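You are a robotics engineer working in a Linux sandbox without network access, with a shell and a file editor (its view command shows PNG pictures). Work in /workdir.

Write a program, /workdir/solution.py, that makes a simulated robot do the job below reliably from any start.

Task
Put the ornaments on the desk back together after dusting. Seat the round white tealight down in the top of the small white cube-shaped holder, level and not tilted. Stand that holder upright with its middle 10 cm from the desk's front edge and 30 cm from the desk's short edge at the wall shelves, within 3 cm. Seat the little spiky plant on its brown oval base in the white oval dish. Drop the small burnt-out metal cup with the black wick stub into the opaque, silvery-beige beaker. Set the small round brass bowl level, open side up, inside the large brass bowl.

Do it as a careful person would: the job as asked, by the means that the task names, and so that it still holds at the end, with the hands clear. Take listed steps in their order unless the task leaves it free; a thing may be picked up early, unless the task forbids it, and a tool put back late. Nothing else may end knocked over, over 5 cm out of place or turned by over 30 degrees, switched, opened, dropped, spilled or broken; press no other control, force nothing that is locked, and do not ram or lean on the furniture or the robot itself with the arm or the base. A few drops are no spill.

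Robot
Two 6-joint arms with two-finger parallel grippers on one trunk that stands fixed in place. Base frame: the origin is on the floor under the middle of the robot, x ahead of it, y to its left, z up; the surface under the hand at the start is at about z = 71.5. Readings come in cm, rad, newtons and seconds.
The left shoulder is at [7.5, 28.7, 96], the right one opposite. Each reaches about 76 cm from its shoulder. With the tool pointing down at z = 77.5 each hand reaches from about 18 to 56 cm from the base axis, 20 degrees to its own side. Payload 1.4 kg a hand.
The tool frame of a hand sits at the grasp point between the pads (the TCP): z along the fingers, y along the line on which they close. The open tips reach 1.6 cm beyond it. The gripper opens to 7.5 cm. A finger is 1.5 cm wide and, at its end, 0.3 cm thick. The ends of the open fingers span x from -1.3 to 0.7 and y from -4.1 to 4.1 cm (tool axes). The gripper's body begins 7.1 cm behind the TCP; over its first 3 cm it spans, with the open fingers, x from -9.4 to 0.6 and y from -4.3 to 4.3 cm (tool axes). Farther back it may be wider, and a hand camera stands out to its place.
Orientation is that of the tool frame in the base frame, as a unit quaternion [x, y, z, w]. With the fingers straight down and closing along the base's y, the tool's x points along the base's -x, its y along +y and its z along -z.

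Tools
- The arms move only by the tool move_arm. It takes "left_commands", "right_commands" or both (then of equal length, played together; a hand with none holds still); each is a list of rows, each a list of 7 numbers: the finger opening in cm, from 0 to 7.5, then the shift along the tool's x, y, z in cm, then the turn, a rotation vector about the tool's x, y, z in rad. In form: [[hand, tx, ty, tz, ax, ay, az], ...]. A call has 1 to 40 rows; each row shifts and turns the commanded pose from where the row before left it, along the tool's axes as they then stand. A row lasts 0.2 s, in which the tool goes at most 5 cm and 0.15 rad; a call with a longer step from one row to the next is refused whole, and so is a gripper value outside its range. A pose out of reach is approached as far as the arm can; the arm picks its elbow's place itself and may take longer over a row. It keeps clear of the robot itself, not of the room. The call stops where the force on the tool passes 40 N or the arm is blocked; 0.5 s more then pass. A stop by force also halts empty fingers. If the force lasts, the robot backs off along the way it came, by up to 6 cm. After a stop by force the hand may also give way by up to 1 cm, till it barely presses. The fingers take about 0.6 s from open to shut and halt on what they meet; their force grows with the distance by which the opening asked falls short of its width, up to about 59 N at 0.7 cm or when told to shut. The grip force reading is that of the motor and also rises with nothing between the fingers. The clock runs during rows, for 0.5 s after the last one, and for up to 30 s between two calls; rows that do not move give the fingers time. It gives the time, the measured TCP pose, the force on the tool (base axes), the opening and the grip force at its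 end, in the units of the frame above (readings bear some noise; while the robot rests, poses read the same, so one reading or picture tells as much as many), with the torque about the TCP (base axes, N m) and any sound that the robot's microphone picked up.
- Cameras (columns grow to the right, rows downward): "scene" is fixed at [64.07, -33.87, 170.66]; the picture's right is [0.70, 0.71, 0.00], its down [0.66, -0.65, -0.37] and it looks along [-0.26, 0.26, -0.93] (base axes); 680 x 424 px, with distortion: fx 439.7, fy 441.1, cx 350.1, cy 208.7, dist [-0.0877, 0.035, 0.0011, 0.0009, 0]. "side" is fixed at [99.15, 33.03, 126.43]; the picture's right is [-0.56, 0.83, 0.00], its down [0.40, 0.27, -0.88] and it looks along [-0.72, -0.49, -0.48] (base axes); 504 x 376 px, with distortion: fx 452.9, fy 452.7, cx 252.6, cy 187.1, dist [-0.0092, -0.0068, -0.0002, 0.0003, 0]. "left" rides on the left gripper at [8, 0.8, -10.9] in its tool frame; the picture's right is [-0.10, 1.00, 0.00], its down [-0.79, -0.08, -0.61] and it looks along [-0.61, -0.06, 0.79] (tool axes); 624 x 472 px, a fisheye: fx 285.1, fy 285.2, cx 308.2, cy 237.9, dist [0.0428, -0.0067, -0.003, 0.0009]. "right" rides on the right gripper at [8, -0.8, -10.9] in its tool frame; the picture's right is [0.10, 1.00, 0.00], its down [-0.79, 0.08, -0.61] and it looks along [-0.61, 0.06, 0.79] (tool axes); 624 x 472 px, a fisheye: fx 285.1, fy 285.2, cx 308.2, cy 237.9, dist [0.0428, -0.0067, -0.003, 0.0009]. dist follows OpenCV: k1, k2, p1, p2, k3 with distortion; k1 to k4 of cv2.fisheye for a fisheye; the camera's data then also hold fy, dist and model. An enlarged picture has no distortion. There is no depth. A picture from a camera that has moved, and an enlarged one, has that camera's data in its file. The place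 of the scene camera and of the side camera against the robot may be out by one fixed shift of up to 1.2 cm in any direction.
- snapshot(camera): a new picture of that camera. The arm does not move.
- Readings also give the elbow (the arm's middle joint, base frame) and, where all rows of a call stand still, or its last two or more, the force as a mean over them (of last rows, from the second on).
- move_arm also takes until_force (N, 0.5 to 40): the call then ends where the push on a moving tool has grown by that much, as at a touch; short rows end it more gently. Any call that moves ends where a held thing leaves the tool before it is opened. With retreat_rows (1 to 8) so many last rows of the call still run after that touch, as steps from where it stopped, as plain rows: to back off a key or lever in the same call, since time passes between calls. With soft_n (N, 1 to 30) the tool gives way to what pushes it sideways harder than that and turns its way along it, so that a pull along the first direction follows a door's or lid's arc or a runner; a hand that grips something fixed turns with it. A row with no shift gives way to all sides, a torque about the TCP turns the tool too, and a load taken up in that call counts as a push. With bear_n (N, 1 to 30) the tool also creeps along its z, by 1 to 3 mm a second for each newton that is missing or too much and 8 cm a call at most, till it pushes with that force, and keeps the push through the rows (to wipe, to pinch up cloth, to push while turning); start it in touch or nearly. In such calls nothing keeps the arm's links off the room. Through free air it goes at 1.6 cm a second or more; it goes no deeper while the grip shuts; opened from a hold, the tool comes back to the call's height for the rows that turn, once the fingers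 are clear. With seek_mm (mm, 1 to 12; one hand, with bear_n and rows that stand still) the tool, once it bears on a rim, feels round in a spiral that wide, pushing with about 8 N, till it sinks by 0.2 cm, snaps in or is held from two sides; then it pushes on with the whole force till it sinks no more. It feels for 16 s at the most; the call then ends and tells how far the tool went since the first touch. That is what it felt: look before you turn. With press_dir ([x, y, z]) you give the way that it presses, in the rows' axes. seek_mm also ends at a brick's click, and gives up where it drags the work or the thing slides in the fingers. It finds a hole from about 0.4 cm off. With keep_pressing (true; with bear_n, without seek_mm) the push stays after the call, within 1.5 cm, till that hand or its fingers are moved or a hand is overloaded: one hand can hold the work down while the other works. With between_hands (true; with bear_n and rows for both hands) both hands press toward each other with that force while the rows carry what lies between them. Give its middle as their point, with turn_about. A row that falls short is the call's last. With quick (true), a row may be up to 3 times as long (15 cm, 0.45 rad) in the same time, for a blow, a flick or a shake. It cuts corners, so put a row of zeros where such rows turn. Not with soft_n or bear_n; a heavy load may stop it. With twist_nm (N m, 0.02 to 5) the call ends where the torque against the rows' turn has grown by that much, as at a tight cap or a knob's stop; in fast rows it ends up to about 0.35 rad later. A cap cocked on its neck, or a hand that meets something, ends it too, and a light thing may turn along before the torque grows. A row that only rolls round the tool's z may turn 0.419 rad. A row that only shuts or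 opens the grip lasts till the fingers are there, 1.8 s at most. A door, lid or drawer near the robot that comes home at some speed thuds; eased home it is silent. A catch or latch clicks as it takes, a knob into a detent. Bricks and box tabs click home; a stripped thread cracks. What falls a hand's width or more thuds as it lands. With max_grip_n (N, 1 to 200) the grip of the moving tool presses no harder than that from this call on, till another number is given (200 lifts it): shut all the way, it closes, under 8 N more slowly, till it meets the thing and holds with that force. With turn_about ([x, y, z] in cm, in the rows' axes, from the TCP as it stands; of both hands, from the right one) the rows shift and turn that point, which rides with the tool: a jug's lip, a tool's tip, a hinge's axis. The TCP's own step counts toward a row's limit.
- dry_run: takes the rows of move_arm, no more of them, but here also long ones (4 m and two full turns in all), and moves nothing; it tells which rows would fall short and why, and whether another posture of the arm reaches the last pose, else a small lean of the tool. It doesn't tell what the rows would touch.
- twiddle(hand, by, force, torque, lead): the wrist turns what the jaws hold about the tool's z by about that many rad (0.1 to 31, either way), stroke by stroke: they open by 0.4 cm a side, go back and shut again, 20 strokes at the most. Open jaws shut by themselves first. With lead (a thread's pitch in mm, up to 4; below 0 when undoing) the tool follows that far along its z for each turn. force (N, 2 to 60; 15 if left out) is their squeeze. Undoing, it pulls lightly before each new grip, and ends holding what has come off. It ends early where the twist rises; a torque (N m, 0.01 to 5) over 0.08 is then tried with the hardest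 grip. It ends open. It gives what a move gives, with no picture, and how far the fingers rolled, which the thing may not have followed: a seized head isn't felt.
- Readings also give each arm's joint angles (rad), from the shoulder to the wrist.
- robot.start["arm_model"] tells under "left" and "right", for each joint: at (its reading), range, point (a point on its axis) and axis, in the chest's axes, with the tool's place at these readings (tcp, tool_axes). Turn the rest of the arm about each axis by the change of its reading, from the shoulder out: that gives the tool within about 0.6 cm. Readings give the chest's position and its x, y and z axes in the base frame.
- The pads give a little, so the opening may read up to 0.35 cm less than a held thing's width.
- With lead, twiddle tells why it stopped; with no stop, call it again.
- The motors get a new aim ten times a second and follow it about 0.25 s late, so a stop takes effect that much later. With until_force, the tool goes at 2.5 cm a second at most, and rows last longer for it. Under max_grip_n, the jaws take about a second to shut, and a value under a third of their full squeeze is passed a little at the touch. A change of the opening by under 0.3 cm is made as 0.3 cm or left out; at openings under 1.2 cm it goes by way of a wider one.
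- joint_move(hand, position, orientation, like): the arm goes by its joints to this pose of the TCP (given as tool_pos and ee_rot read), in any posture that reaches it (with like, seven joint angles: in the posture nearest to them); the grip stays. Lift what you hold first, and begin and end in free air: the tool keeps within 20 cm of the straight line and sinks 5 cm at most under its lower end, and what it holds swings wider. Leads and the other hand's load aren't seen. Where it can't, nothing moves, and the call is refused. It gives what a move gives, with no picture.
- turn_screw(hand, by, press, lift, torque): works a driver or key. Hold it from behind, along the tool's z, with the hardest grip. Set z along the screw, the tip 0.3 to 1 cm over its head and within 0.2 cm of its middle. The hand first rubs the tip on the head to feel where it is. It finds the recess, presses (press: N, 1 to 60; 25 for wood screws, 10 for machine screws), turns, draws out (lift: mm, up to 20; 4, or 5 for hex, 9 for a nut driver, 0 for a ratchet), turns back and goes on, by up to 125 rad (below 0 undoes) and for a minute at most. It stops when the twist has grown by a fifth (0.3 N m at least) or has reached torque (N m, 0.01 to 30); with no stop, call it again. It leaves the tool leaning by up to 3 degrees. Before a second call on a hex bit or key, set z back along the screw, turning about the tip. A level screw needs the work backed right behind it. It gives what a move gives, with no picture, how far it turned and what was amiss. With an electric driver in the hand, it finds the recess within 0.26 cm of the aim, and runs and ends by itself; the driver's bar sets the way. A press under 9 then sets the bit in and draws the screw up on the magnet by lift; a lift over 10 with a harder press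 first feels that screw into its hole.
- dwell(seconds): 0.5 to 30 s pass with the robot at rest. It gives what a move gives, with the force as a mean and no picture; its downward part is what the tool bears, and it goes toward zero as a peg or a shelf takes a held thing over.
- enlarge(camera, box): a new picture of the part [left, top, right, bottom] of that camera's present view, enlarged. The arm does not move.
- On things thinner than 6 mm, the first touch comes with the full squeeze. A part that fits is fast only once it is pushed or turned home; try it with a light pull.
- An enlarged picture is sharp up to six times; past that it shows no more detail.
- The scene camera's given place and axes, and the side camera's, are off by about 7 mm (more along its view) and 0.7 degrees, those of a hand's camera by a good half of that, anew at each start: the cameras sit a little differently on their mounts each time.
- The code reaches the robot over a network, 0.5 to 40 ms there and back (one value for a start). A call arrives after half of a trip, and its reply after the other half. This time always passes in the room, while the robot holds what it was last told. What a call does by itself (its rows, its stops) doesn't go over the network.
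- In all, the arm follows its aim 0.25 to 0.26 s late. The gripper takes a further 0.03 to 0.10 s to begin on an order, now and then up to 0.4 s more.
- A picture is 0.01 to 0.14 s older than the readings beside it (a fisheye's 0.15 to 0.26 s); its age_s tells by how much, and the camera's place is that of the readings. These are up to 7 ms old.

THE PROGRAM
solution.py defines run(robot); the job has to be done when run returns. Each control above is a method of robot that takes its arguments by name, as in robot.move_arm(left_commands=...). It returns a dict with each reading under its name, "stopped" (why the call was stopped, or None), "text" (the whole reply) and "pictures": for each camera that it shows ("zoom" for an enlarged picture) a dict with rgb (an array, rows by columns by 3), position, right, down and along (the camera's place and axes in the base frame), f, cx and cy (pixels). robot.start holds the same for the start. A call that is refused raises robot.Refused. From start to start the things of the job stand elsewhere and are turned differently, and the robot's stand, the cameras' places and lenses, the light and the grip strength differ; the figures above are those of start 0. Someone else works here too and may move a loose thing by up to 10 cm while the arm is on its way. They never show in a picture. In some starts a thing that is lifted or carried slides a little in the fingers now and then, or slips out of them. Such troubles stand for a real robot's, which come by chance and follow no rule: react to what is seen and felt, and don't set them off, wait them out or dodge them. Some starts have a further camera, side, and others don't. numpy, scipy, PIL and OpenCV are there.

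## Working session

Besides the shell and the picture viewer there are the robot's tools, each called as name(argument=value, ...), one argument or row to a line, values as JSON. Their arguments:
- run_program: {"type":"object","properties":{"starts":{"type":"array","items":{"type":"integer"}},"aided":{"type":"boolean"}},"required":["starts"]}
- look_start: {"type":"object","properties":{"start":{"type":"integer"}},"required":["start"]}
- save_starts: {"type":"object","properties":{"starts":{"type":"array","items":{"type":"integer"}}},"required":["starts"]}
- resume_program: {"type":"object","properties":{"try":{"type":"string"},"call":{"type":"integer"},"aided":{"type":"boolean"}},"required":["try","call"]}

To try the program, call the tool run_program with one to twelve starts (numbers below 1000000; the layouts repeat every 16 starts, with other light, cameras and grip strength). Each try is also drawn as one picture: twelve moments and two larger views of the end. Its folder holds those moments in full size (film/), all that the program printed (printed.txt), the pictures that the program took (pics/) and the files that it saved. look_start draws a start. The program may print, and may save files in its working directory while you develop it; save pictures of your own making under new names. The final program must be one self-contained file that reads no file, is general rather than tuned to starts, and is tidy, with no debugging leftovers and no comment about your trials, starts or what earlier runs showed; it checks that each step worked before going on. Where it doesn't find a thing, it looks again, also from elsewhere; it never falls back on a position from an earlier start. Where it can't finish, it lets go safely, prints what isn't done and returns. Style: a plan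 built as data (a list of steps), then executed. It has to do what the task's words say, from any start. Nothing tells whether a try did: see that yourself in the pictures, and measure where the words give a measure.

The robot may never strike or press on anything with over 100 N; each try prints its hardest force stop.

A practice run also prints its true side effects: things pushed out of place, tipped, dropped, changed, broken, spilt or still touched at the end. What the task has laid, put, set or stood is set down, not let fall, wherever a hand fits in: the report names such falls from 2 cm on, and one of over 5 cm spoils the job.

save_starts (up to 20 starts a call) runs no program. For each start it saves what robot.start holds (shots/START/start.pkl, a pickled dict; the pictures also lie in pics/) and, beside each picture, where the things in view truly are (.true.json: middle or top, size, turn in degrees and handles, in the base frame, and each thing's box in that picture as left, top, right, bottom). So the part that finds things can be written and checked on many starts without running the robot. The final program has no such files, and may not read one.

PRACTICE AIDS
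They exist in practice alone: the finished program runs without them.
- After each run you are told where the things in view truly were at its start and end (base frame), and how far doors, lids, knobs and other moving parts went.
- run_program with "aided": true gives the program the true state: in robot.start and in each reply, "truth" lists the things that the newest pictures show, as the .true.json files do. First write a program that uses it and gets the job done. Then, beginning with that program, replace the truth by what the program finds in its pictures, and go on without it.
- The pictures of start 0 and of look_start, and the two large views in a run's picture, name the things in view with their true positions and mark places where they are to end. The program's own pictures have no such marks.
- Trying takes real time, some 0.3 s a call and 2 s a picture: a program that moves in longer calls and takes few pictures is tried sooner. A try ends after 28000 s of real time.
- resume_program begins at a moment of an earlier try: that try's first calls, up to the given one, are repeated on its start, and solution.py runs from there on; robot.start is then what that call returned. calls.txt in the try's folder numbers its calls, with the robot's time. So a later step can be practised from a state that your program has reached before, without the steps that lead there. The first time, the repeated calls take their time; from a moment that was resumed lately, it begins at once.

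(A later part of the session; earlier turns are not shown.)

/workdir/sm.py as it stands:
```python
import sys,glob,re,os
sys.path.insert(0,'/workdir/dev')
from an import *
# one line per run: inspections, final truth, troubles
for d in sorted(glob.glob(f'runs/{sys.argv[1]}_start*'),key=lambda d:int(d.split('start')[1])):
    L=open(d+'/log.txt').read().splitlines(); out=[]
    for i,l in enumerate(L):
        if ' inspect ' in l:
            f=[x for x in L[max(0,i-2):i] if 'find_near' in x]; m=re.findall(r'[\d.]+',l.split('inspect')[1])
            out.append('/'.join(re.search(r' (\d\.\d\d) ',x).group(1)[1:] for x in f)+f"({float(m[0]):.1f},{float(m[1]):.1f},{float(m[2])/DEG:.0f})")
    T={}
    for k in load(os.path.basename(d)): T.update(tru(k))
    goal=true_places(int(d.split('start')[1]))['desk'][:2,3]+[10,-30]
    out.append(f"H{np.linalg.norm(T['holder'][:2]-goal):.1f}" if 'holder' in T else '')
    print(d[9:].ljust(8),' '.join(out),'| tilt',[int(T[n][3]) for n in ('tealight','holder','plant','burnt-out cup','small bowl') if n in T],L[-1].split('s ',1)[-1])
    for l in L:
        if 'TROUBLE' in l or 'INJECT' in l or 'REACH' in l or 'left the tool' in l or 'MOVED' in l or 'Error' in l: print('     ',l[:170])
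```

```bash
cd /workdir; python sm.py 031; for r in 1016 88 91; do echo; grep -B14 -m1 TROUBLE runs/031_start$r/log.txt | cut -c1-190 | grep -v -e locate; done
```

```text
start5   .95(0.1,0.2,1) .61/.95(0.2,0.0,0) .56(0.1,0.2,1) .96(0.1,0.1,1) .99(0.9,0.0,1) H0.1 | tilt [0, 0, 0, 0, 0] real 1215.85 cpu 95.14
start35  .93(0.1,0.2,1) .70/.00(0.1,0.0,0) .68(0.2,0.2,3) .98(0.3,0.2,1) .97(0.9,0.1,2) H0.5 | tilt [0, 0, 0, 0, 0] real 1286.36 cpu 101.26
start77  .00(0.1,0.2,1) .72/.97(0.8,0.0,0) .64(0.3,0.3,2) .96(0.3,0.1,1) .98(0.6,0.1,1) H1.0 | tilt [0, 0, 0, 0, 0] real 1200.00 cpu 95.08
start79  .99(0.1,0.2,1) .69/.99(0.3,0.0,0) .61(0.5,0.3,2) .96(0.2,0.1,1) .98(0.5,0.1,1) H0.1 | tilt [0, 0, 0, 0, 0] real 1193.76 cpu 95.66
      #110 164s MOVED the plant was moved
start82  .97(0.1,0.2,0) .74/.96(0.6,0.0,0) .58(0.5,0.4,6) .91(0.2,0.1,1) .97(0.7,0.1,2) H0.7 | tilt [0, 0, 0, 0, 0] real 1140.31 cpu 91.97
start88  .97(0.1,0.2,3) .67/.94(0.3,0.0,0) .55(1.0,0.2,3) .90(0.2,0.2,2) .99(0.5,0.0,1) H0.2 | tilt [0, 0, 0, 0, 0] real 1519.90 cpu 122.18
      #66 96s TROUBLE the hand stays 0.6 cm from its aim
start89  .99(0.2,0.2,1) .72/.00(0.1,0.0,0) .67(0.2,0.3,2) .98(0.1,0.1,1) .99(0.9,0.0,1) H0.1 | tilt [0, 0, 0, 0, 0] real 1167.60 cpu 96.00
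start90  .95(0.0,0.3,0) .81/.98(0.4,0.0,0) .61(0.5,0.4,2) .98(0.2,0.1,1) .99(0.8,0.0,1) H0.6 | tilt [0, 0, 0, 0, 0] real 1099.86 cpu 93.27
start91  .94(0.1,0.2,1) .72/.99(0.6,0.0,0) .96(0.2,0.1,1) .99(0.6,0.1,0) H0.7 | tilt [0, 0, 58, 0, 0] real 1862.97 cpu 187.83
         m143 l n=11 g=0.0 d=[ 1.03 -0.31 -5.9 ] pos=[54.58, 19.01, 82.66] F=[-1.4, 1.3, 1.1] gap=1.73 gf=0.0 stopped in row 6 (left hand): the held thing left the tool; the co
      #143 239s TROUBLE the left arm stopped on its way (stopped in row 6 (left hand): the held thing left the tool; the commanded pose is now the measured one)
      #212 332s TROUBLE the plant is not found
      #280 425s TROUBLE the plant is not found
      #348 520s TROUBLE the plant is not found
      #358 530s TROUBLE the plant is still missing
      #365 530s TROUBLE the plant is still missing
      #422 618s TROUBLE the plant is still missing
      #470 690s TROUBLE the plant is still missing
start92  .94(0.2,0.3,1) .72/.97(0.1,0.0,0) .55(0.2,0.5,2) .93(0.5,0.1,2) .98(0.7,0.0,5) H0.1 | tilt [0, 0, 0, 0, 0] real 1212.76 cpu 101.35
start1012 .98(0.2,0.1,3) .69/.99(0.3,0.0,0) .64(0.7,0.5,7) .94(0.1,0.1,1) .99(0.6,0.1,3) H0.2 | tilt [0, 0, 0, 0, 0] real 1190.66 cpu 96.50
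start1016 .86(0.3,0.1,3) .73/.95(0.3,0.0,0) .61(0.3,0.3,5) .91(0.2,0.2,1) .99(0.7,0.0,1) H0.1 | tilt [0, 0, 0, 0, 0] real 1496.99 cpu 121.71
      #233 335s TROUBLE there is no room or reach to place the burnt-out cup

#224 325s drift [-1.88 -0.63  0.42] [ 2.53 -2.42 -3.01] tool [35.84 -8.57 77.49]
#224 325s close_in 13 [0.1  0.16 0.07] 0.49
   m225 r n=7 g=5.8 d=[1.57 0.16 2.55] pos=[37.85, -7.82, 74.06] F=[0.7, -0.3, 1.3] gap=5.81 gf=0.1   
   m226 r n=4 g=5.8 d=[0.52 0.02 0.76] pos=[37.71, -7.93, 73.22] F=[-0.5, -0.3, 2.1] gap=5.81 gf=0.1   
#228 329s drift [-1.69 -0.6   0.33] [ 2.61 -2.48 -3.12] tool [36.02 -8.53 73.55]
#228 329s close_in 13 [0.05 0.2  0.01] 0.29
   m229 r n=1 g=0.0 d=[0. 0. 0.] pos=[37.69, -7.95, 73.13] F=[-1.6, -1.0, 1.3] gap=3.74 gf=6.7   
#231 332s drift [-1.63 -0.55  0.31] [ 2.47 -2.38 -3.18] tool [36.06 -8.5  73.44]
   m232 r n=9 g=0.0 d=[-1.59 -0.01 -2.55] pos=[37.41, -8.23, 75.05] F=[0.3, 0.9, -3.5] gap=3.74 gf=6.9   
#233 335s load burnt-out cup [0.84 0.80 0.29] [0.48 0.04 2.01] yaw 146 tilt 148.2
#233 335s drift [-1.84 -0.55  0.44] [ 2.71 -2.24 -3.06] tool [35.57 -8.78 75.49]
#233 335s TROUBLE there is no room or reach to place the burnt-out cup

   m57 l n=4 g=0.0 d=[0.38 0.12 0.24] pos=[43.72, 3.33, 79.6] F=[-2.7, 0.7, 8.9] gap=3.71 gf=13.4   
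   m58 l n=4 g=0.0 d=[-0.34 -0.02 -0.72] pos=[43.74, 3.33, 79.64] F=[-2.3, 0.7, 5.7] gap=3.71 gf=13.5   
#60 89s load tealight [0.80 0.76 0.34] [ 0.29 -0.02  2.14] yaw -149 tilt 160.2
#60 89s drift [-0.54  1.17  0.01] [-0.25 -0.23  0.02] tool [43.2   4.5  79.65]
#60 89s close_in 13 [ 0.05  0.52 -0.3 ] 7.00
   m61 l n=6 g=0.0 d=[0.28 0.17 0.13] pos=[43.8, 3.26, 79.78] F=[-4.8, 2.8, 7.3] gap=3.71 gf=13.9   
   m62 l n=4 g=0.0 d=[0.48 0.16 0.24] pos=[43.84, 3.3, 79.74] F=[-4.2, 1.9, 7.9] gap=3.71 gf=13.5   
   m63 l n=4 g=0.0 d=[0.45 0.1  0.2 ] pos=[43.88, 3.39, 79.67] F=[-1.8, -2.7, 8.2] gap=3.71 gf=14.6   
   m64 l n=4 g=0.0 d=[-0.29  0.02 -0.74] pos=[43.89, 3.41, 79.71] F=[-0.8, -1.9, 5.5] gap=3.71 gf=14.1   
#66 96s load tealight [0.80 0.75 0.70] [ 0.18 -0.04  2.13] yaw -150 tilt 164.6
#66 96s drift [-0.64  1.07  0.07] [-0.17 -0.29  0.  ] tool [43.25  4.48 79.78]
#66 96s close_in 13 [-0.02  0.46 -0.38] 6.50
#66 96s TROUBLE the hand stays 0.6 cm from its aim

#134 220s drift [-1.29  1.58 -0.03] [-1.29  1.3   2.74] tool [53.77 21.07 79.8 ]
#134 220s close_in 13 [-0.22  0.07  0.05] 0.97
   m135 l n=9 g=0.0 d=[-0.45  0.29  1.99] pos=[55.24, 19.44, 78.51] F=[-0.9, 0.0, -0.2] gap=5.62 gf=26.6 stopped in row 8 (left hand): the force on the tool changed by as much as was asked; 
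#136 223s load plant [0.91 0.89 0.85 0.76 0.71 0.67 0.63 0.59 0.56 0.57 0.02 0.80 0.67 0.52 0.42 0.38 0.17 0.70 0.71 0.48 0.42 0.31] [-3.74  0.13  3.38] yaw 7 tilt 128.1
#136 223s drift [-1.3   1.65 -0.07] [-1.31  1.48  2.92] tool [53.94 21.09 78.44]
#136 223s set_down [-0.28  0.05 -0.26]
   m137 l n=1 g=6.4 d=[0. 0. 0.] pos=[55.24, 19.44, 78.51] F=[1.3, -0.5, 0.0] gap=6.41 gf=0.0   
   m138 l n=11 g=6.4 d=[-0.06 -0.02  0.32] pos=[55.31, 19.62, 78.58] F=[-5.9, 2.4, 0.1] gap=6.41 gf=0.1   
   m139 l n=4 g=6.4 d=[0.18 0.09 0.33] pos=[55.41, 19.57, 78.5] F=[-1.4, 1.1, 1.8] gap=6.41 gf=0.1   
   m140 l n=4 g=6.4 d=[0.09 0.18 0.25] pos=[55.22, 19.53, 78.13] F=[1.0, 1.6, 1.9] gap=6.41 gf=0.0   
   m141 l n=1 g=0.0 d=[0. 0. 0.] pos=[55.2, 19.54, 78.08] F=[-2.1, 1.2, 0.9] gap=5.59 gf=25.6   
   m142 l n=20 g=0.0 d=[-0.26 -0.12 -1.89] pos=[54.58, 19.23, 78.35] F=[5.3, -0.9, -2.2] gap=5.62 gf=25.8   
   m143 l n=11 g=0.0 d=[ 1.03 -0.31 -5.9 ] pos=[54.58, 19.01, 82.66] F=[-1.4, 1.3, 1.1] gap=1.73 gf=0.0 stopped in row 6 (left hand): the held thing left the tool; the commanded pose is now 
#143 239s TROUBLE the left arm stopped on its way (stopped in row 6 (left hand): the held thing left the tool; the commanded pose is now the measured one)
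```

```bash
cd /workdir && ls && ls dev | head -100 && wc -l dev/p*.py
```

```text
build.py
dev
lg.sh
mont.py
pics
runs
shots
sm.py
solution.py
start0
tools_truth.py
an.py
an10.py
an11.py
an2.py
an3.py
an4.py
an5.py
an6.py
an7.py
an8.py
an9.py
ba.py
common.py
ed.py
exp_base.py
harness.py
mk.sh
mk3.sh
p1_geom.py
p2_vision.py
p3_survey.py
p4_arm.py
p5_map.py
p6_job.py
resume.py
t1.py
t10.py
t11.py
t12.py
t13.py
t14.py
t15.py
t16.py
t17.py
t18.py
t19.py
t2.py
t20.py
t21.py
t22.py
t23.py
t24.py
t25.py
t26.py
t27.py
t28.py
t29.py
t3.py
t30.py
t31.py
t32.py
t33.py
t34.py
t35.py
t36.py
t37.py
t38.py
t39.py
t4.py
t40.py
t41.py
t42.py
t43.py
t44.py
t45.py
t5.py
t6.py
t7.py
t8.py
t9.py
v0.py
v1.py
views.pkl
x1.py
x2.py
x3.py
  299 dev/p1_geom.py
  276 dev/p2_vision.py
  222 dev/p3_survey.py
  301 dev/p4_arm.py
  215 dev/p5_map.py
  464 dev/p6_job.py
 1777 total
```

```bash
cd /workdir && cat dev/p6_job.py
```

```text
# ---------------------------------------------------------------- the plan

def grips(on_thing, on_pad, tilts, yaw=0.0, lean=0.0):
    """Tool poses in a thing's frame that bring a point between the pads onto a point of the thing."""
    return [pose(on_thing, turn(yaw * DEG * UP) @ leaning(tilt * DEG, lean * DEG)) @ pose(-np.array(on_pad))
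            for tilt in tilts]


@dataclass
class Step:
    """Take a thing and put it into a container, or on a spot of the desk."""
    text: str
    thing: str
    target: str
    grips: list
    width: float                                  # of the thing between the pads
    opening: float                                # of the fingers while they close in
    squeeze: float                                # in N
    aim: float                                    # how near the thing is brought to its seat
    limits: tuple                                 # done within this level distance, height and tilt
    spot: tuple = None                            # on the desk, from its corner
    narrow: bool = False                          # the fingers stay above the container's rim
    leeway: float = 0                             # the seat lies this far off the middle, for the outer finger


PLAN = [
    Step("seat the tealight in its holder", "tealight", "holder",
         grips((0, 0, 0.65), (0.1, 0, 1.6), (0, 8, 16, 24, 32, 40)),
         width=3.75, opening=5.8, squeeze=14, aim=0.13, limits=(0.8, 0.75, 9 * DEG), narrow=True),
    Step("stand the holder 10 cm from the front edge and 30 cm from the short edge", "holder", "desk",
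         grips((0, 0, 4.8), (-0.6, 0, 0), (0, 10, 20, 30)),
         width=5.15, opening=7.2, squeeze=22, aim=0.3, limits=(2.2, 0.8, 6 * DEG), spot=(10, -30, 0)),
    Step("seat the plant in the oval dish", "plant", "dish",
         [grip for aside in (0, -0.4, 0.4)
          for grip in grips((-0.1, 0, 4.2), (-0.1, aside, 0.4), (-15, -8, 0), yaw=180)
          + grips((-0.1, 0, 4.2), (-0.4, aside, 0.4), (30, 38))],
         width=5.7, opening=7.5, squeeze=28, aim=0.3, limits=(3.5, 1.2, 15 * DEG)),
    Step("drop the burnt-out cup into the beaker", "burnt-out cup", "beaker",
         grips((0, 0, 0.65), (0.1, 0, 1.6), (0, 8, 16, 24, 32, 40)),
         width=3.75, opening=5.8, squeeze=7, aim=0.4, limits=(3.7, 5.0, np.pi), narrow=True),
    Step("set the small bowl in the large bowl", "small bowl", "large bowl",
         grips((0, -7.05, 4.2), (-0.1, 0, 1.3), (8, 16, 24), lean=20)
         + grips((0, 7.05, 4.2), (-0.1, 0, 1.3), (8, 16, 24), lean=-20),
         width=0.4, opening=3.0, squeeze=50, aim=0.25, limits=(1.7, 1.0, 12 * DEG), leeway=0.2),
]
STRIDE = 3.0                                      # the hand goes down no farther between two looks
LEAST_ROOM = -0.3                                 # the hand's model is a little larger than the hand
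RIGHTS_ITSELF = 18 * DEG                          # tilted no more than this, the plant settles on its foot
TRIES = 4                                         # for a step, and one more for each step that is done
MOST_TRIES = 25
BOTH_REACH = np.array([36.0, 0.0, DESK_Z])        # a place that either hand reaches with ease


def anchor(step, places):
    """The middle of the place where a step's thing is to stand."""
    if step.target == "desk":
        return places["desk"] @ pose(step.spot)
    return seated_in(step.target, places[step.target])


def seats(step):
    """Poses about the anchor in which the thing may be let go."""
    if step.target == "desk":
        shifts = 1.4 * np.array([(0, 0, 0), (1, 0, 0), (-1, 0, 0), (0, 1, 0), (0, -1, 0)])
        return np.vstack([shifted(turns(np.arange(0, 360, 15) * DEG), shift) for shift in shifts])
    if SHAPES[step.target].symmetry == np.pi:
        return turns(np.array([0, 180, -8, 8, 172, 188]) * DEG)
    return turns(np.arange(0, 360, 7.5) * DEG)


def letting_go(step, places, seat, held):
    """The tool poses at which the thing is let go over these seats."""
    middle = anchor(step, places)
    tools = middle @ seat @ inverse(held)
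    if not step.narrow:
        return shifted(tools, step.leeway * unit((middle[:3, 3] - tools[..., :3, 3]) * [1, 1, 0]))
    rim = places[step.target][2, 3] + SHAPES[step.target].height
    tips = carry(tools, hand_points(step.width))[..., 2].min(-1)
    return shifted(tools, np.maximum(rim + 0.1 - tips, 0)[..., None] * UP)


def misplacement(step, places):
    """How far a thing is from its seat: level distance, height and tilt."""
    off = inverse(anchor(step, places)) @ places[step.thing]
    return length(off[:2, 3]), abs(off[2, 3]), tilt_of(off)


def aside(step, places, near):
    """The move of a step's thing to a free spot of the desk, near a point."""
    spots = np.array(list(product(np.arange(8.0, 27), np.arange(-85.0, -7), [0])))
    points = carry(places["desk"], spots)
    gaps = np.full(len(spots), 4.0 + SHAPES[step.thing].radius)
    for name, placed in [*places.items(), *((other.thing, anchor(other, places)) for other in PLAN if other.spot)]:
        if name != "desk" and name != step.thing and not (name in places and stands_in(name, step.thing, places)):
            gaps = np.minimum(gaps, SHAPES[name].beyond([np.max(SHAPES[name].wall, 0)], carry(inverse(placed), points)))
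    spot = spots[np.argmax(10 * gaps - length(points - near))]
    return replace(step, target="desk", spot=spot, aim=0.6, limits=(4.0, 0.8, 6 * DEG), narrow=False, leeway=0)


def footing(arm, name):
    """The frame, in the tool's, that comes to rest on the seat: the load's own, unless it has swung on end."""
    shape, swing = SHAPES[name], swing_of(arm.tool @ arm.load[name])
    if shape.tuft is None or abs(swing) < 10 * DEG:
        return arm.load[name]
    lowest = carry(shape.swung(swing), shape.points)[:, 2].min()
    return arm.load[name] @ shape.swung(-swing) @ pose(lowest * UP)


def holds(arm, step):
    return abs(arm.gap - step.width) < 0.8 and arm.gap > 0.12


# ---------------------------------------------------------------- doing it

class Job:
    def __init__(self, robot):
        self.arms = [Arm(robot, side) for side in SIDES]
        self.map = Map(robot)
        self.tried = Counter()                    # how often each step was tried and each thing not found
        self.attempts = defaultdict(list)         # the tool poses that were tried for a thing, by arm
        self.dropped = set()                      # things that fell and have not been set down since
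        self.step, self.taken_from = PLAN[0], None

    @property
    def places(self):
        return self.map.places

    def park(self, but=None):
        for arm in self.arms:
            if arm is not but:
                arm.park(self.places)

    def done(self, step):
        if step.thing not in (self.places if step.target == "desk" else self.map.contents):
            return False
        if step.thing not in self.places or (step.thing in self.dropped and not step.narrow):
            return False
        return all(np.less_equal(misplacement(step, self.places), step.limits))

    def next_step(self):
        """The first step that is not done and may still be tried, by a fresh look at the whole desk."""
        self.park()
        self.map.survey()
        waiting = [step for step in PLAN if not self.done(step)]
        return next((step for step in waiting if self.tried[step.text] < TRIES + len(PLAN) - len(waiting)), None)

    # ---- choosing

    def rate(self, arm, step, tools, points, places, close_to, least=LEAST_ROOM):
        """A score for each tool pose by its room, its reach and its camera's sight; very low where it is unfit."""
        reach = np.minimum(arm.margin(tools), arm.margin(shifted(tools, 9 * UP)))
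        scores, able = np.full(len(tools), -100.0), reach > 0.03
        if able.any():
            factors = {**dict.fromkeys(close_to, 4), "desk": 6}
            room = np.min([clearance(carry(shifted(tools[able], way_out(tools[able]) * lift), points), places, factors)
                           for lift in (0, 2, 4.5)], 0)
            sight = clearance(carry(tools[able], SIGHT_POINTS), without(places, factors), {"desk": 100})
            fair = 3 * np.tanh(room / 2) + 3 * np.tanh(reach[able] / 0.17) + np.tanh(sight / 1.5) - 1
            scores[able] = np.where(room > least, fair, -50)
        for tried in self.attempts[step.thing, arm.side]:
            scores -= np.exp(-(((tools - tried) / [0.7, 0.7, 0.7, 5]) ** 2).sum((1, 2)))
        return scores

    def rate_seats(self, arm, step, held, places, least=LEAST_ROOM):
        """A score for each seat, for a thing held like this."""
        others = without(places, self.map.with_riders(step.thing))
        options = seats(step)
        tools = shifted(letting_go(step, self.places, options, held), 0.6 * UP * step.narrow)
        scores = self.rate(arm, step, tools, hand_points(step.width + 1.0), others, [step.target], least)
        if step.target == "desk":
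            scores[clearance(carry(anchor(step, self.places) @ options, SHAPES[step.thing].points + UP), others) < 0.3] = -50
        elif SHAPES[step.target].power > 2:
            along, across = (tools[:, :3, 1] @ self.places[step.target][:3, :2]).T
            scores += 1.5 * abs(along * across)   # a square leaves most play along its diagonals
        return scores - 1.2 * length(options[:, :2, 3]) - 1e-4 * np.arange(len(scores))

    def choose_grip(self, step, places):
        """The arm and the tool pose on the thing that suit both taking and placing best; None if none do."""
        best, found = -5.0, None
        others, close_to = without(places, self.map.riders(step.thing)), [step.thing, container_of(step.thing, places)]
        for arm, grip in product(self.arms, step.grips):
            options = likenesses(step.thing) @ grip
            taking = self.rate(arm, step, places[step.thing] @ options, hand_points(step.opening), others, close_to)
            if taking.max() < -5:
                continue
            both = taking.max(), self.rate_seats(arm, step, inverse(grip), places).max()
            score = min(both) + 0.3 * sum(both) - 2.5 * np.arcsin(abs(grip[2, 0]))
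            if score > best:
                best, found = score, (arm, options[taking.argmax()])
        note("grip", found and found[0].side, found and found[1], best)  # DEV
        return found

    def making_room(self, step):
        """The move that makes a step possible: of a thing that is in the way, or else of its own thing."""
        for other in PLAN:
            if other.thing in self.places and other.thing not in (step.thing, step.target, *self.map.contents):
                if self.choose_grip(step, without(self.places, self.map.with_riders(other.thing))):
                    return aside(other, self.places, self.places[other.thing][:3, 3])
        return aside(step, self.places, BOTH_REACH)

    # ---- moving by sight

    def hover(self, arm, tool, least):
        """The lowest pose above a tool pose at which hand and load are well clear; an empty hand stays high."""
        tools = shifted(np.tile(tool, (16, 1, 1)), np.outer(least + np.arange(16.0), UP))
        clear = clearance(carry(tools, arm.points()), without(self.places, arm.load)) > (2.3 if arm.load else 4.0)
        if not arm.load:
            clear &= (tools[:, 2, 3] > ABOVE_ALL) | (arm.margin(shifted(tools, UP)) < 0.03)
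        return tools[clear.argmax() if clear.any() else 0]

    def look(self, arm, step, focus, enlarged=False):
        if arm.load and not holds(arm, step):
            raise Trouble(f"the {step.thing} has left the hand")
        _, moved = self.map.look(arm, focus, enlarged)
        return moved

    def watch(self, *arguments):
        for name in self.look(*arguments):
            raise Moved(f"the {name} was moved")

    def close_in(self, arm, step, focus, goal, level, height, stride=STRIDE):
        """Move to goal(), which follows what is seen, until the hand is seen to be there or felt to rest."""
        enlarged = min(level, height) < 0.25 and focus != "desk" and SHAPES[focus].radius < 4
        most_force, touches = 13, 0
        for _ in range(6):
            if arm.move(goal(), 0.7 * level, 0.7 * height, stride, most_force):
                most_force = min(most_force + 6, 25)      # the joints' friction counts in it
            touches += arm.ease()
            self.watch(arm, step, focus, enlarged)
            note("close_in", most_force, arm.error(goal())[0], arm.error(goal())[1] / DEG)  # DEV
            if arm.is_at(goal(), level, height):
                return
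            if touches == 2:
                height = 1.0 if arm.load and not step.narrow else 0.3
                break
        if not arm.is_at(goal(), 2 * level, 2 * height, 6 * DEG):
            raise Trouble(f"the hand stays {length(arm.error(goal())[0]):.1f} cm from its aim")

    def come_over(self, arm, step, focus, goal):
        """Travel to above goal() and go down, stride by stride, until it is near."""
        arm.travel(self.hover(arm, goal(), 1.5), self.places)
        for _ in range(8):
            self.watch(arm, step, focus)
            above = -arm.error(goal())[0][2]
            if above < STRIDE + 0.5:
                return
            arm.follow([shifted(goal(), (above - STRIDE) * UP)], 1.0, until_force=20)

    def look_down(self, point):
        """A hand's view of a point from above, with an enlargement; None if no hand gets there."""
        cost, tool, arm = min(((*arm.vantage(point, self.places), arm) for arm in self.arms), key=lambda way: way[0])
        if tool is None:
            return None
        self.park(but=arm)
        arm.grip(WIDE_OPEN)
        arm.travel(tool, self.places)
        view, _ = self.map.look(arm)
        arm.enlarge(view, point)
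        keep("down", view, self.places, arm)  # DEV
        return view

    def search(self, name):
        """Look for a thing from above: where it was last seen, in the containers and all over the desk."""
        self.tried[name] += 1
        last = self.map.last_seen[name][:3, 3] if name in self.map.last_seen else BOTH_REACH
        points = [np.r_[last[:2], DESK_Z], *carry(self.places["desk"], list(product((8, 26), range(-8, -90, -20), [0])))]
        points += [seated_in(other, placed)[:3, 3] for other, placed in self.places.items() if fits_in(name, other)]
        for point in sorted(points, key=lambda point: length((point - last)[:2])):
            view = self.look_down(point)
            if view and self.map.find_near(view, name, point, least=FOUND + 0.07):
                self.tried[name] = 0
                return
        raise Trouble(f"the {name} is not found")

    # ---- taking and placing

    def reach_for(self, step):
        """Bring the open fingers around the thing; tells of which arm."""
        choice = self.choose_grip(step, self.places)
        if choice is None:
            raise Trouble(f"no hand has room and reach for the {step.thing}")
        arm, grip = choice
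        self.attempts[step.thing, arm.side].append(self.places[step.thing] @ grip)
        self.park(but=arm)
        arm.grip(WIDE_OPEN)

        def grasp(back=0.0):
            tool = self.places[step.thing] @ grip
            return shifted(tool, back * way_out(tool))

        self.come_over(arm, step, step.thing, lambda: grasp(4.0))
        arm.opening = step.opening
        self.close_in(arm, step, step.thing, lambda: grasp(4.0), 0.6, 1.0, 2 * STRIDE)
        self.close_in(arm, step, step.thing, grasp, 0.3, 0.2 if SHAPES[step.thing].height < 2 else 0.3)
        return arm

    def take(self, step):
        """Pick the thing up; tells with which arm."""
        self.map.contents.pop(step.thing, None)
        arm = despite_moves(self.reach_for, step)
        arm.grip(0, max_grip_n=step.squeeze)
        for _ in range(4):
            if arm.gap > step.width + 0.4:        # a fingertip that drags on the desk halts a gentle grip
                arm.follow([shifted(arm.tool, 0.2 * UP)], 1.0)
        if not holds(arm, step):
            raise Trouble(f"the fingers close to {arm.gap:.1f} cm, which is not the {step.thing}")
        self.look(arm, step, step.thing, SHAPES[step.thing].height < 2)
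        self.taken_from = self.places[step.thing][:3, 3]
        arm.load = {name: inverse(arm.tool) @ self.places[name] for name in self.map.with_riders(step.thing)}
        arm.follow([shifted(arm.tool, 3 * UP)], 0.6)
        self.look(arm, step, None)
        return arm

    def lower(self, arm, step):
        """Carry the thing over its seat and bring it down."""
        scores = self.rate_seats(arm, step, footing(arm, step.thing), self.places, least=-1.2)
        if scores.max() < -5:
            raise Trouble(f"there is no room or reach to place the {step.thing}")
        seat = seats(step)[scores.argmax()]

        def goal(lift=0.0):
            return shifted(letting_go(step, self.places, seat, footing(arm, step.thing)), lift * UP)

        self.attempts[step.thing, arm.side].append(goal())
        self.come_over(arm, step, step.target, lambda: goal(1.6))
        self.close_in(arm, step, step.target, lambda: goal(1.6), step.aim, 0.5)
        if step.narrow:
            self.close_in(arm, step, step.target, goal, 1.5 * step.aim, 0.15, 0.5)
            return
        for most_force in (10, 14, 18):
            arm.follow([goal(-0.5)], 0.4, until_force=most_force)
            rests = arm.ease()
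            self.look(arm, step, step.target)
            note("set_down", goal()[:3, 3] - arm.tool[:3, 3])  # DEV
            if rests or arm.error(goal())[0][2] > -0.35:
                break
        if arm.error(goal())[0][2] < -2.0:
            raise Trouble(f"the {step.thing} does not come down")

    def turn_upright(self, arm, step):
        """Grip anew a thing that stands on end between the fingers, and turn it back."""
        placed, start = self.places[step.thing], arm.tool
        grasp = min(placed @ step.grips, key=lambda tool: np.dot(difference(start, tool), (0.02, 1)))
        way, others = between(arm.side, start, grasp, 1.0), without(self.places, arm.load)
        fit = self.rate(arm, step, way, hand_points(step.width + 0.7), others, [step.target]) > -50
        if not fit.any():
            return
        arm.grip(step.width + 0.7)
        arm.move(way[fit][-1], 0.25, 0.25, STRIDE, 15)
        arm.grip(0, max_grip_n=step.squeeze)
        arm.load[step.thing] = inverse(arm.tool) @ placed
        arm.follow([shifted(tool, 1.5 * UP) for tool in (arm.tool, start)], 0.6)

    def set_down(self, arm, step):
        despite_moves(self.lower, arm, step)
        for _ in range(3):
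            if SHAPES[step.thing].tuft and abs(swing_of(self.places[step.thing])) > RIGHTS_ITSELF:
                self.turn_upright(arm, step)
                despite_moves(self.lower, arm, step)

    def place(self, arm, step):
        self.set_down(arm, step)
        fall = anchor(step, self.places)[2, 3] - self.places[step.thing][2, 3]
        self.map.put(step.thing, shifted(self.places[step.thing], fall * UP))
        self.dropped.discard(step.thing)
        self.let_go(arm, step)

    def let_go(self, arm, step):
        """Open the fingers and take the hand up and away."""
        opening, arm.load = max(arm.opening, min(WIDE_OPEN, step.width + 1.2)), {}
        for _ in range(5):
            arm.grip(opening)
            if arm.gap > opening - 0.25:
                break
            arm.grip(max(arm.gap - 0.35, 0))      # fingers that spread within a container would lift it
            arm.follow([shifted(arm.tool, 0.6 * way_out(arm.tool))], 1.0)
        out = shifted(arm.tool, 3.5 * way_out(arm.tool))
        arm.follow([out, self.hover(arm, out, 2)], 1.5)

    def inspect(self, step):
        """Look from above at how the thing, and what it holds, has come to rest."""
        point = anchor(step, self.places)[:3, 3]
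        view = self.look_down(point)
        for name in self.map.with_riders(step.thing):
            if not (view and self.map.find_near(view, name, point, reach=3, least=CONFIRMED)):
                self.map.contents.pop(name, None)
                raise Trouble(f"the {name} is not seen at its place")
        note("inspect", misplacement(step, self.places))  # DEV
        if not self.done(step):
            raise Trouble(f"the {step.thing} does not sit right")

    def move_thing(self, step):
        self.step = step
        self.place(self.take(step), step)
        self.inspect(step)

    def do(self, step):
        self.tried[step.text] += 1
        for name in SEARCH_ORDER:
            needed = name in (step.target, step.thing)
            if name not in self.places or (needed and is_home(name, self.places) and name not in self.map.contents):
                if self.tried[name] < (3 if needed else 1):
                    self.search(name)
                elif needed:
                    raise Trouble(f"the {name} is still missing")
        if not self.done(step):
            if self.choose_grip(step, self.places) is None:
                self.move_thing(self.making_room(step))
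            self.move_thing(step)

    # ---- when a step has failed

    def put_down(self, arm, step):
        """Set what the hand holds back on the desk, by sight or else by touch."""
        try:
            self.set_down(arm, aside(step, self.places, self.taken_from))
        except Trouble:
            if holds(arm, step):
                foot = (arm.tool @ arm.load[step.thing])[2, 3]
                arm.follow([shifted(arm.tool, (DESK_Z - 0.5 - foot) * UP)], 0.5, until_force=8)

    def recover(self):
        """Free the hands, and note where what they held may be now."""
        step = self.step
        for arm in self.arms:
            arm.ease()
            if arm.load:
                arm.send(np.zeros((3, 6)))
                if holds(arm, step):
                    self.put_down(arm, step)
                if not holds(arm, step):
                    self.dropped.add(step.thing)
                for name, held in arm.load.items():
                    self.places[name] = self.map.last_seen[name] = upright(arm.tool @ held)
                    self.map.contents.pop(name, None)
            if not arm.parked:
                self.let_go(arm, step)


def despite_moves(action, *arguments):
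    """Do an action, beginning it again if things are moved meanwhile."""
    for _ in range(3):
        try:
            return action(*arguments)
        except Moved as moved:
            note("MOVED", moved)  # DEV
            continue
    return action(*arguments)


def run(robot):
    job = Job(robot)
    for _ in range(MOST_TRIES):
        try:
            step = job.next_step()
            if step is None:
                break
            job.do(step)
        except (Trouble, robot.Refused) as trouble:
            print(f"Setback: {str(trouble)[:90]}")
            note("TROUBLE", trouble)  # DEV
            job.recover()
    left = [step.text for step in PLAN if not job.done(step)]
    print("Not done: " + "; ".join(left) if left else "All done.")
```

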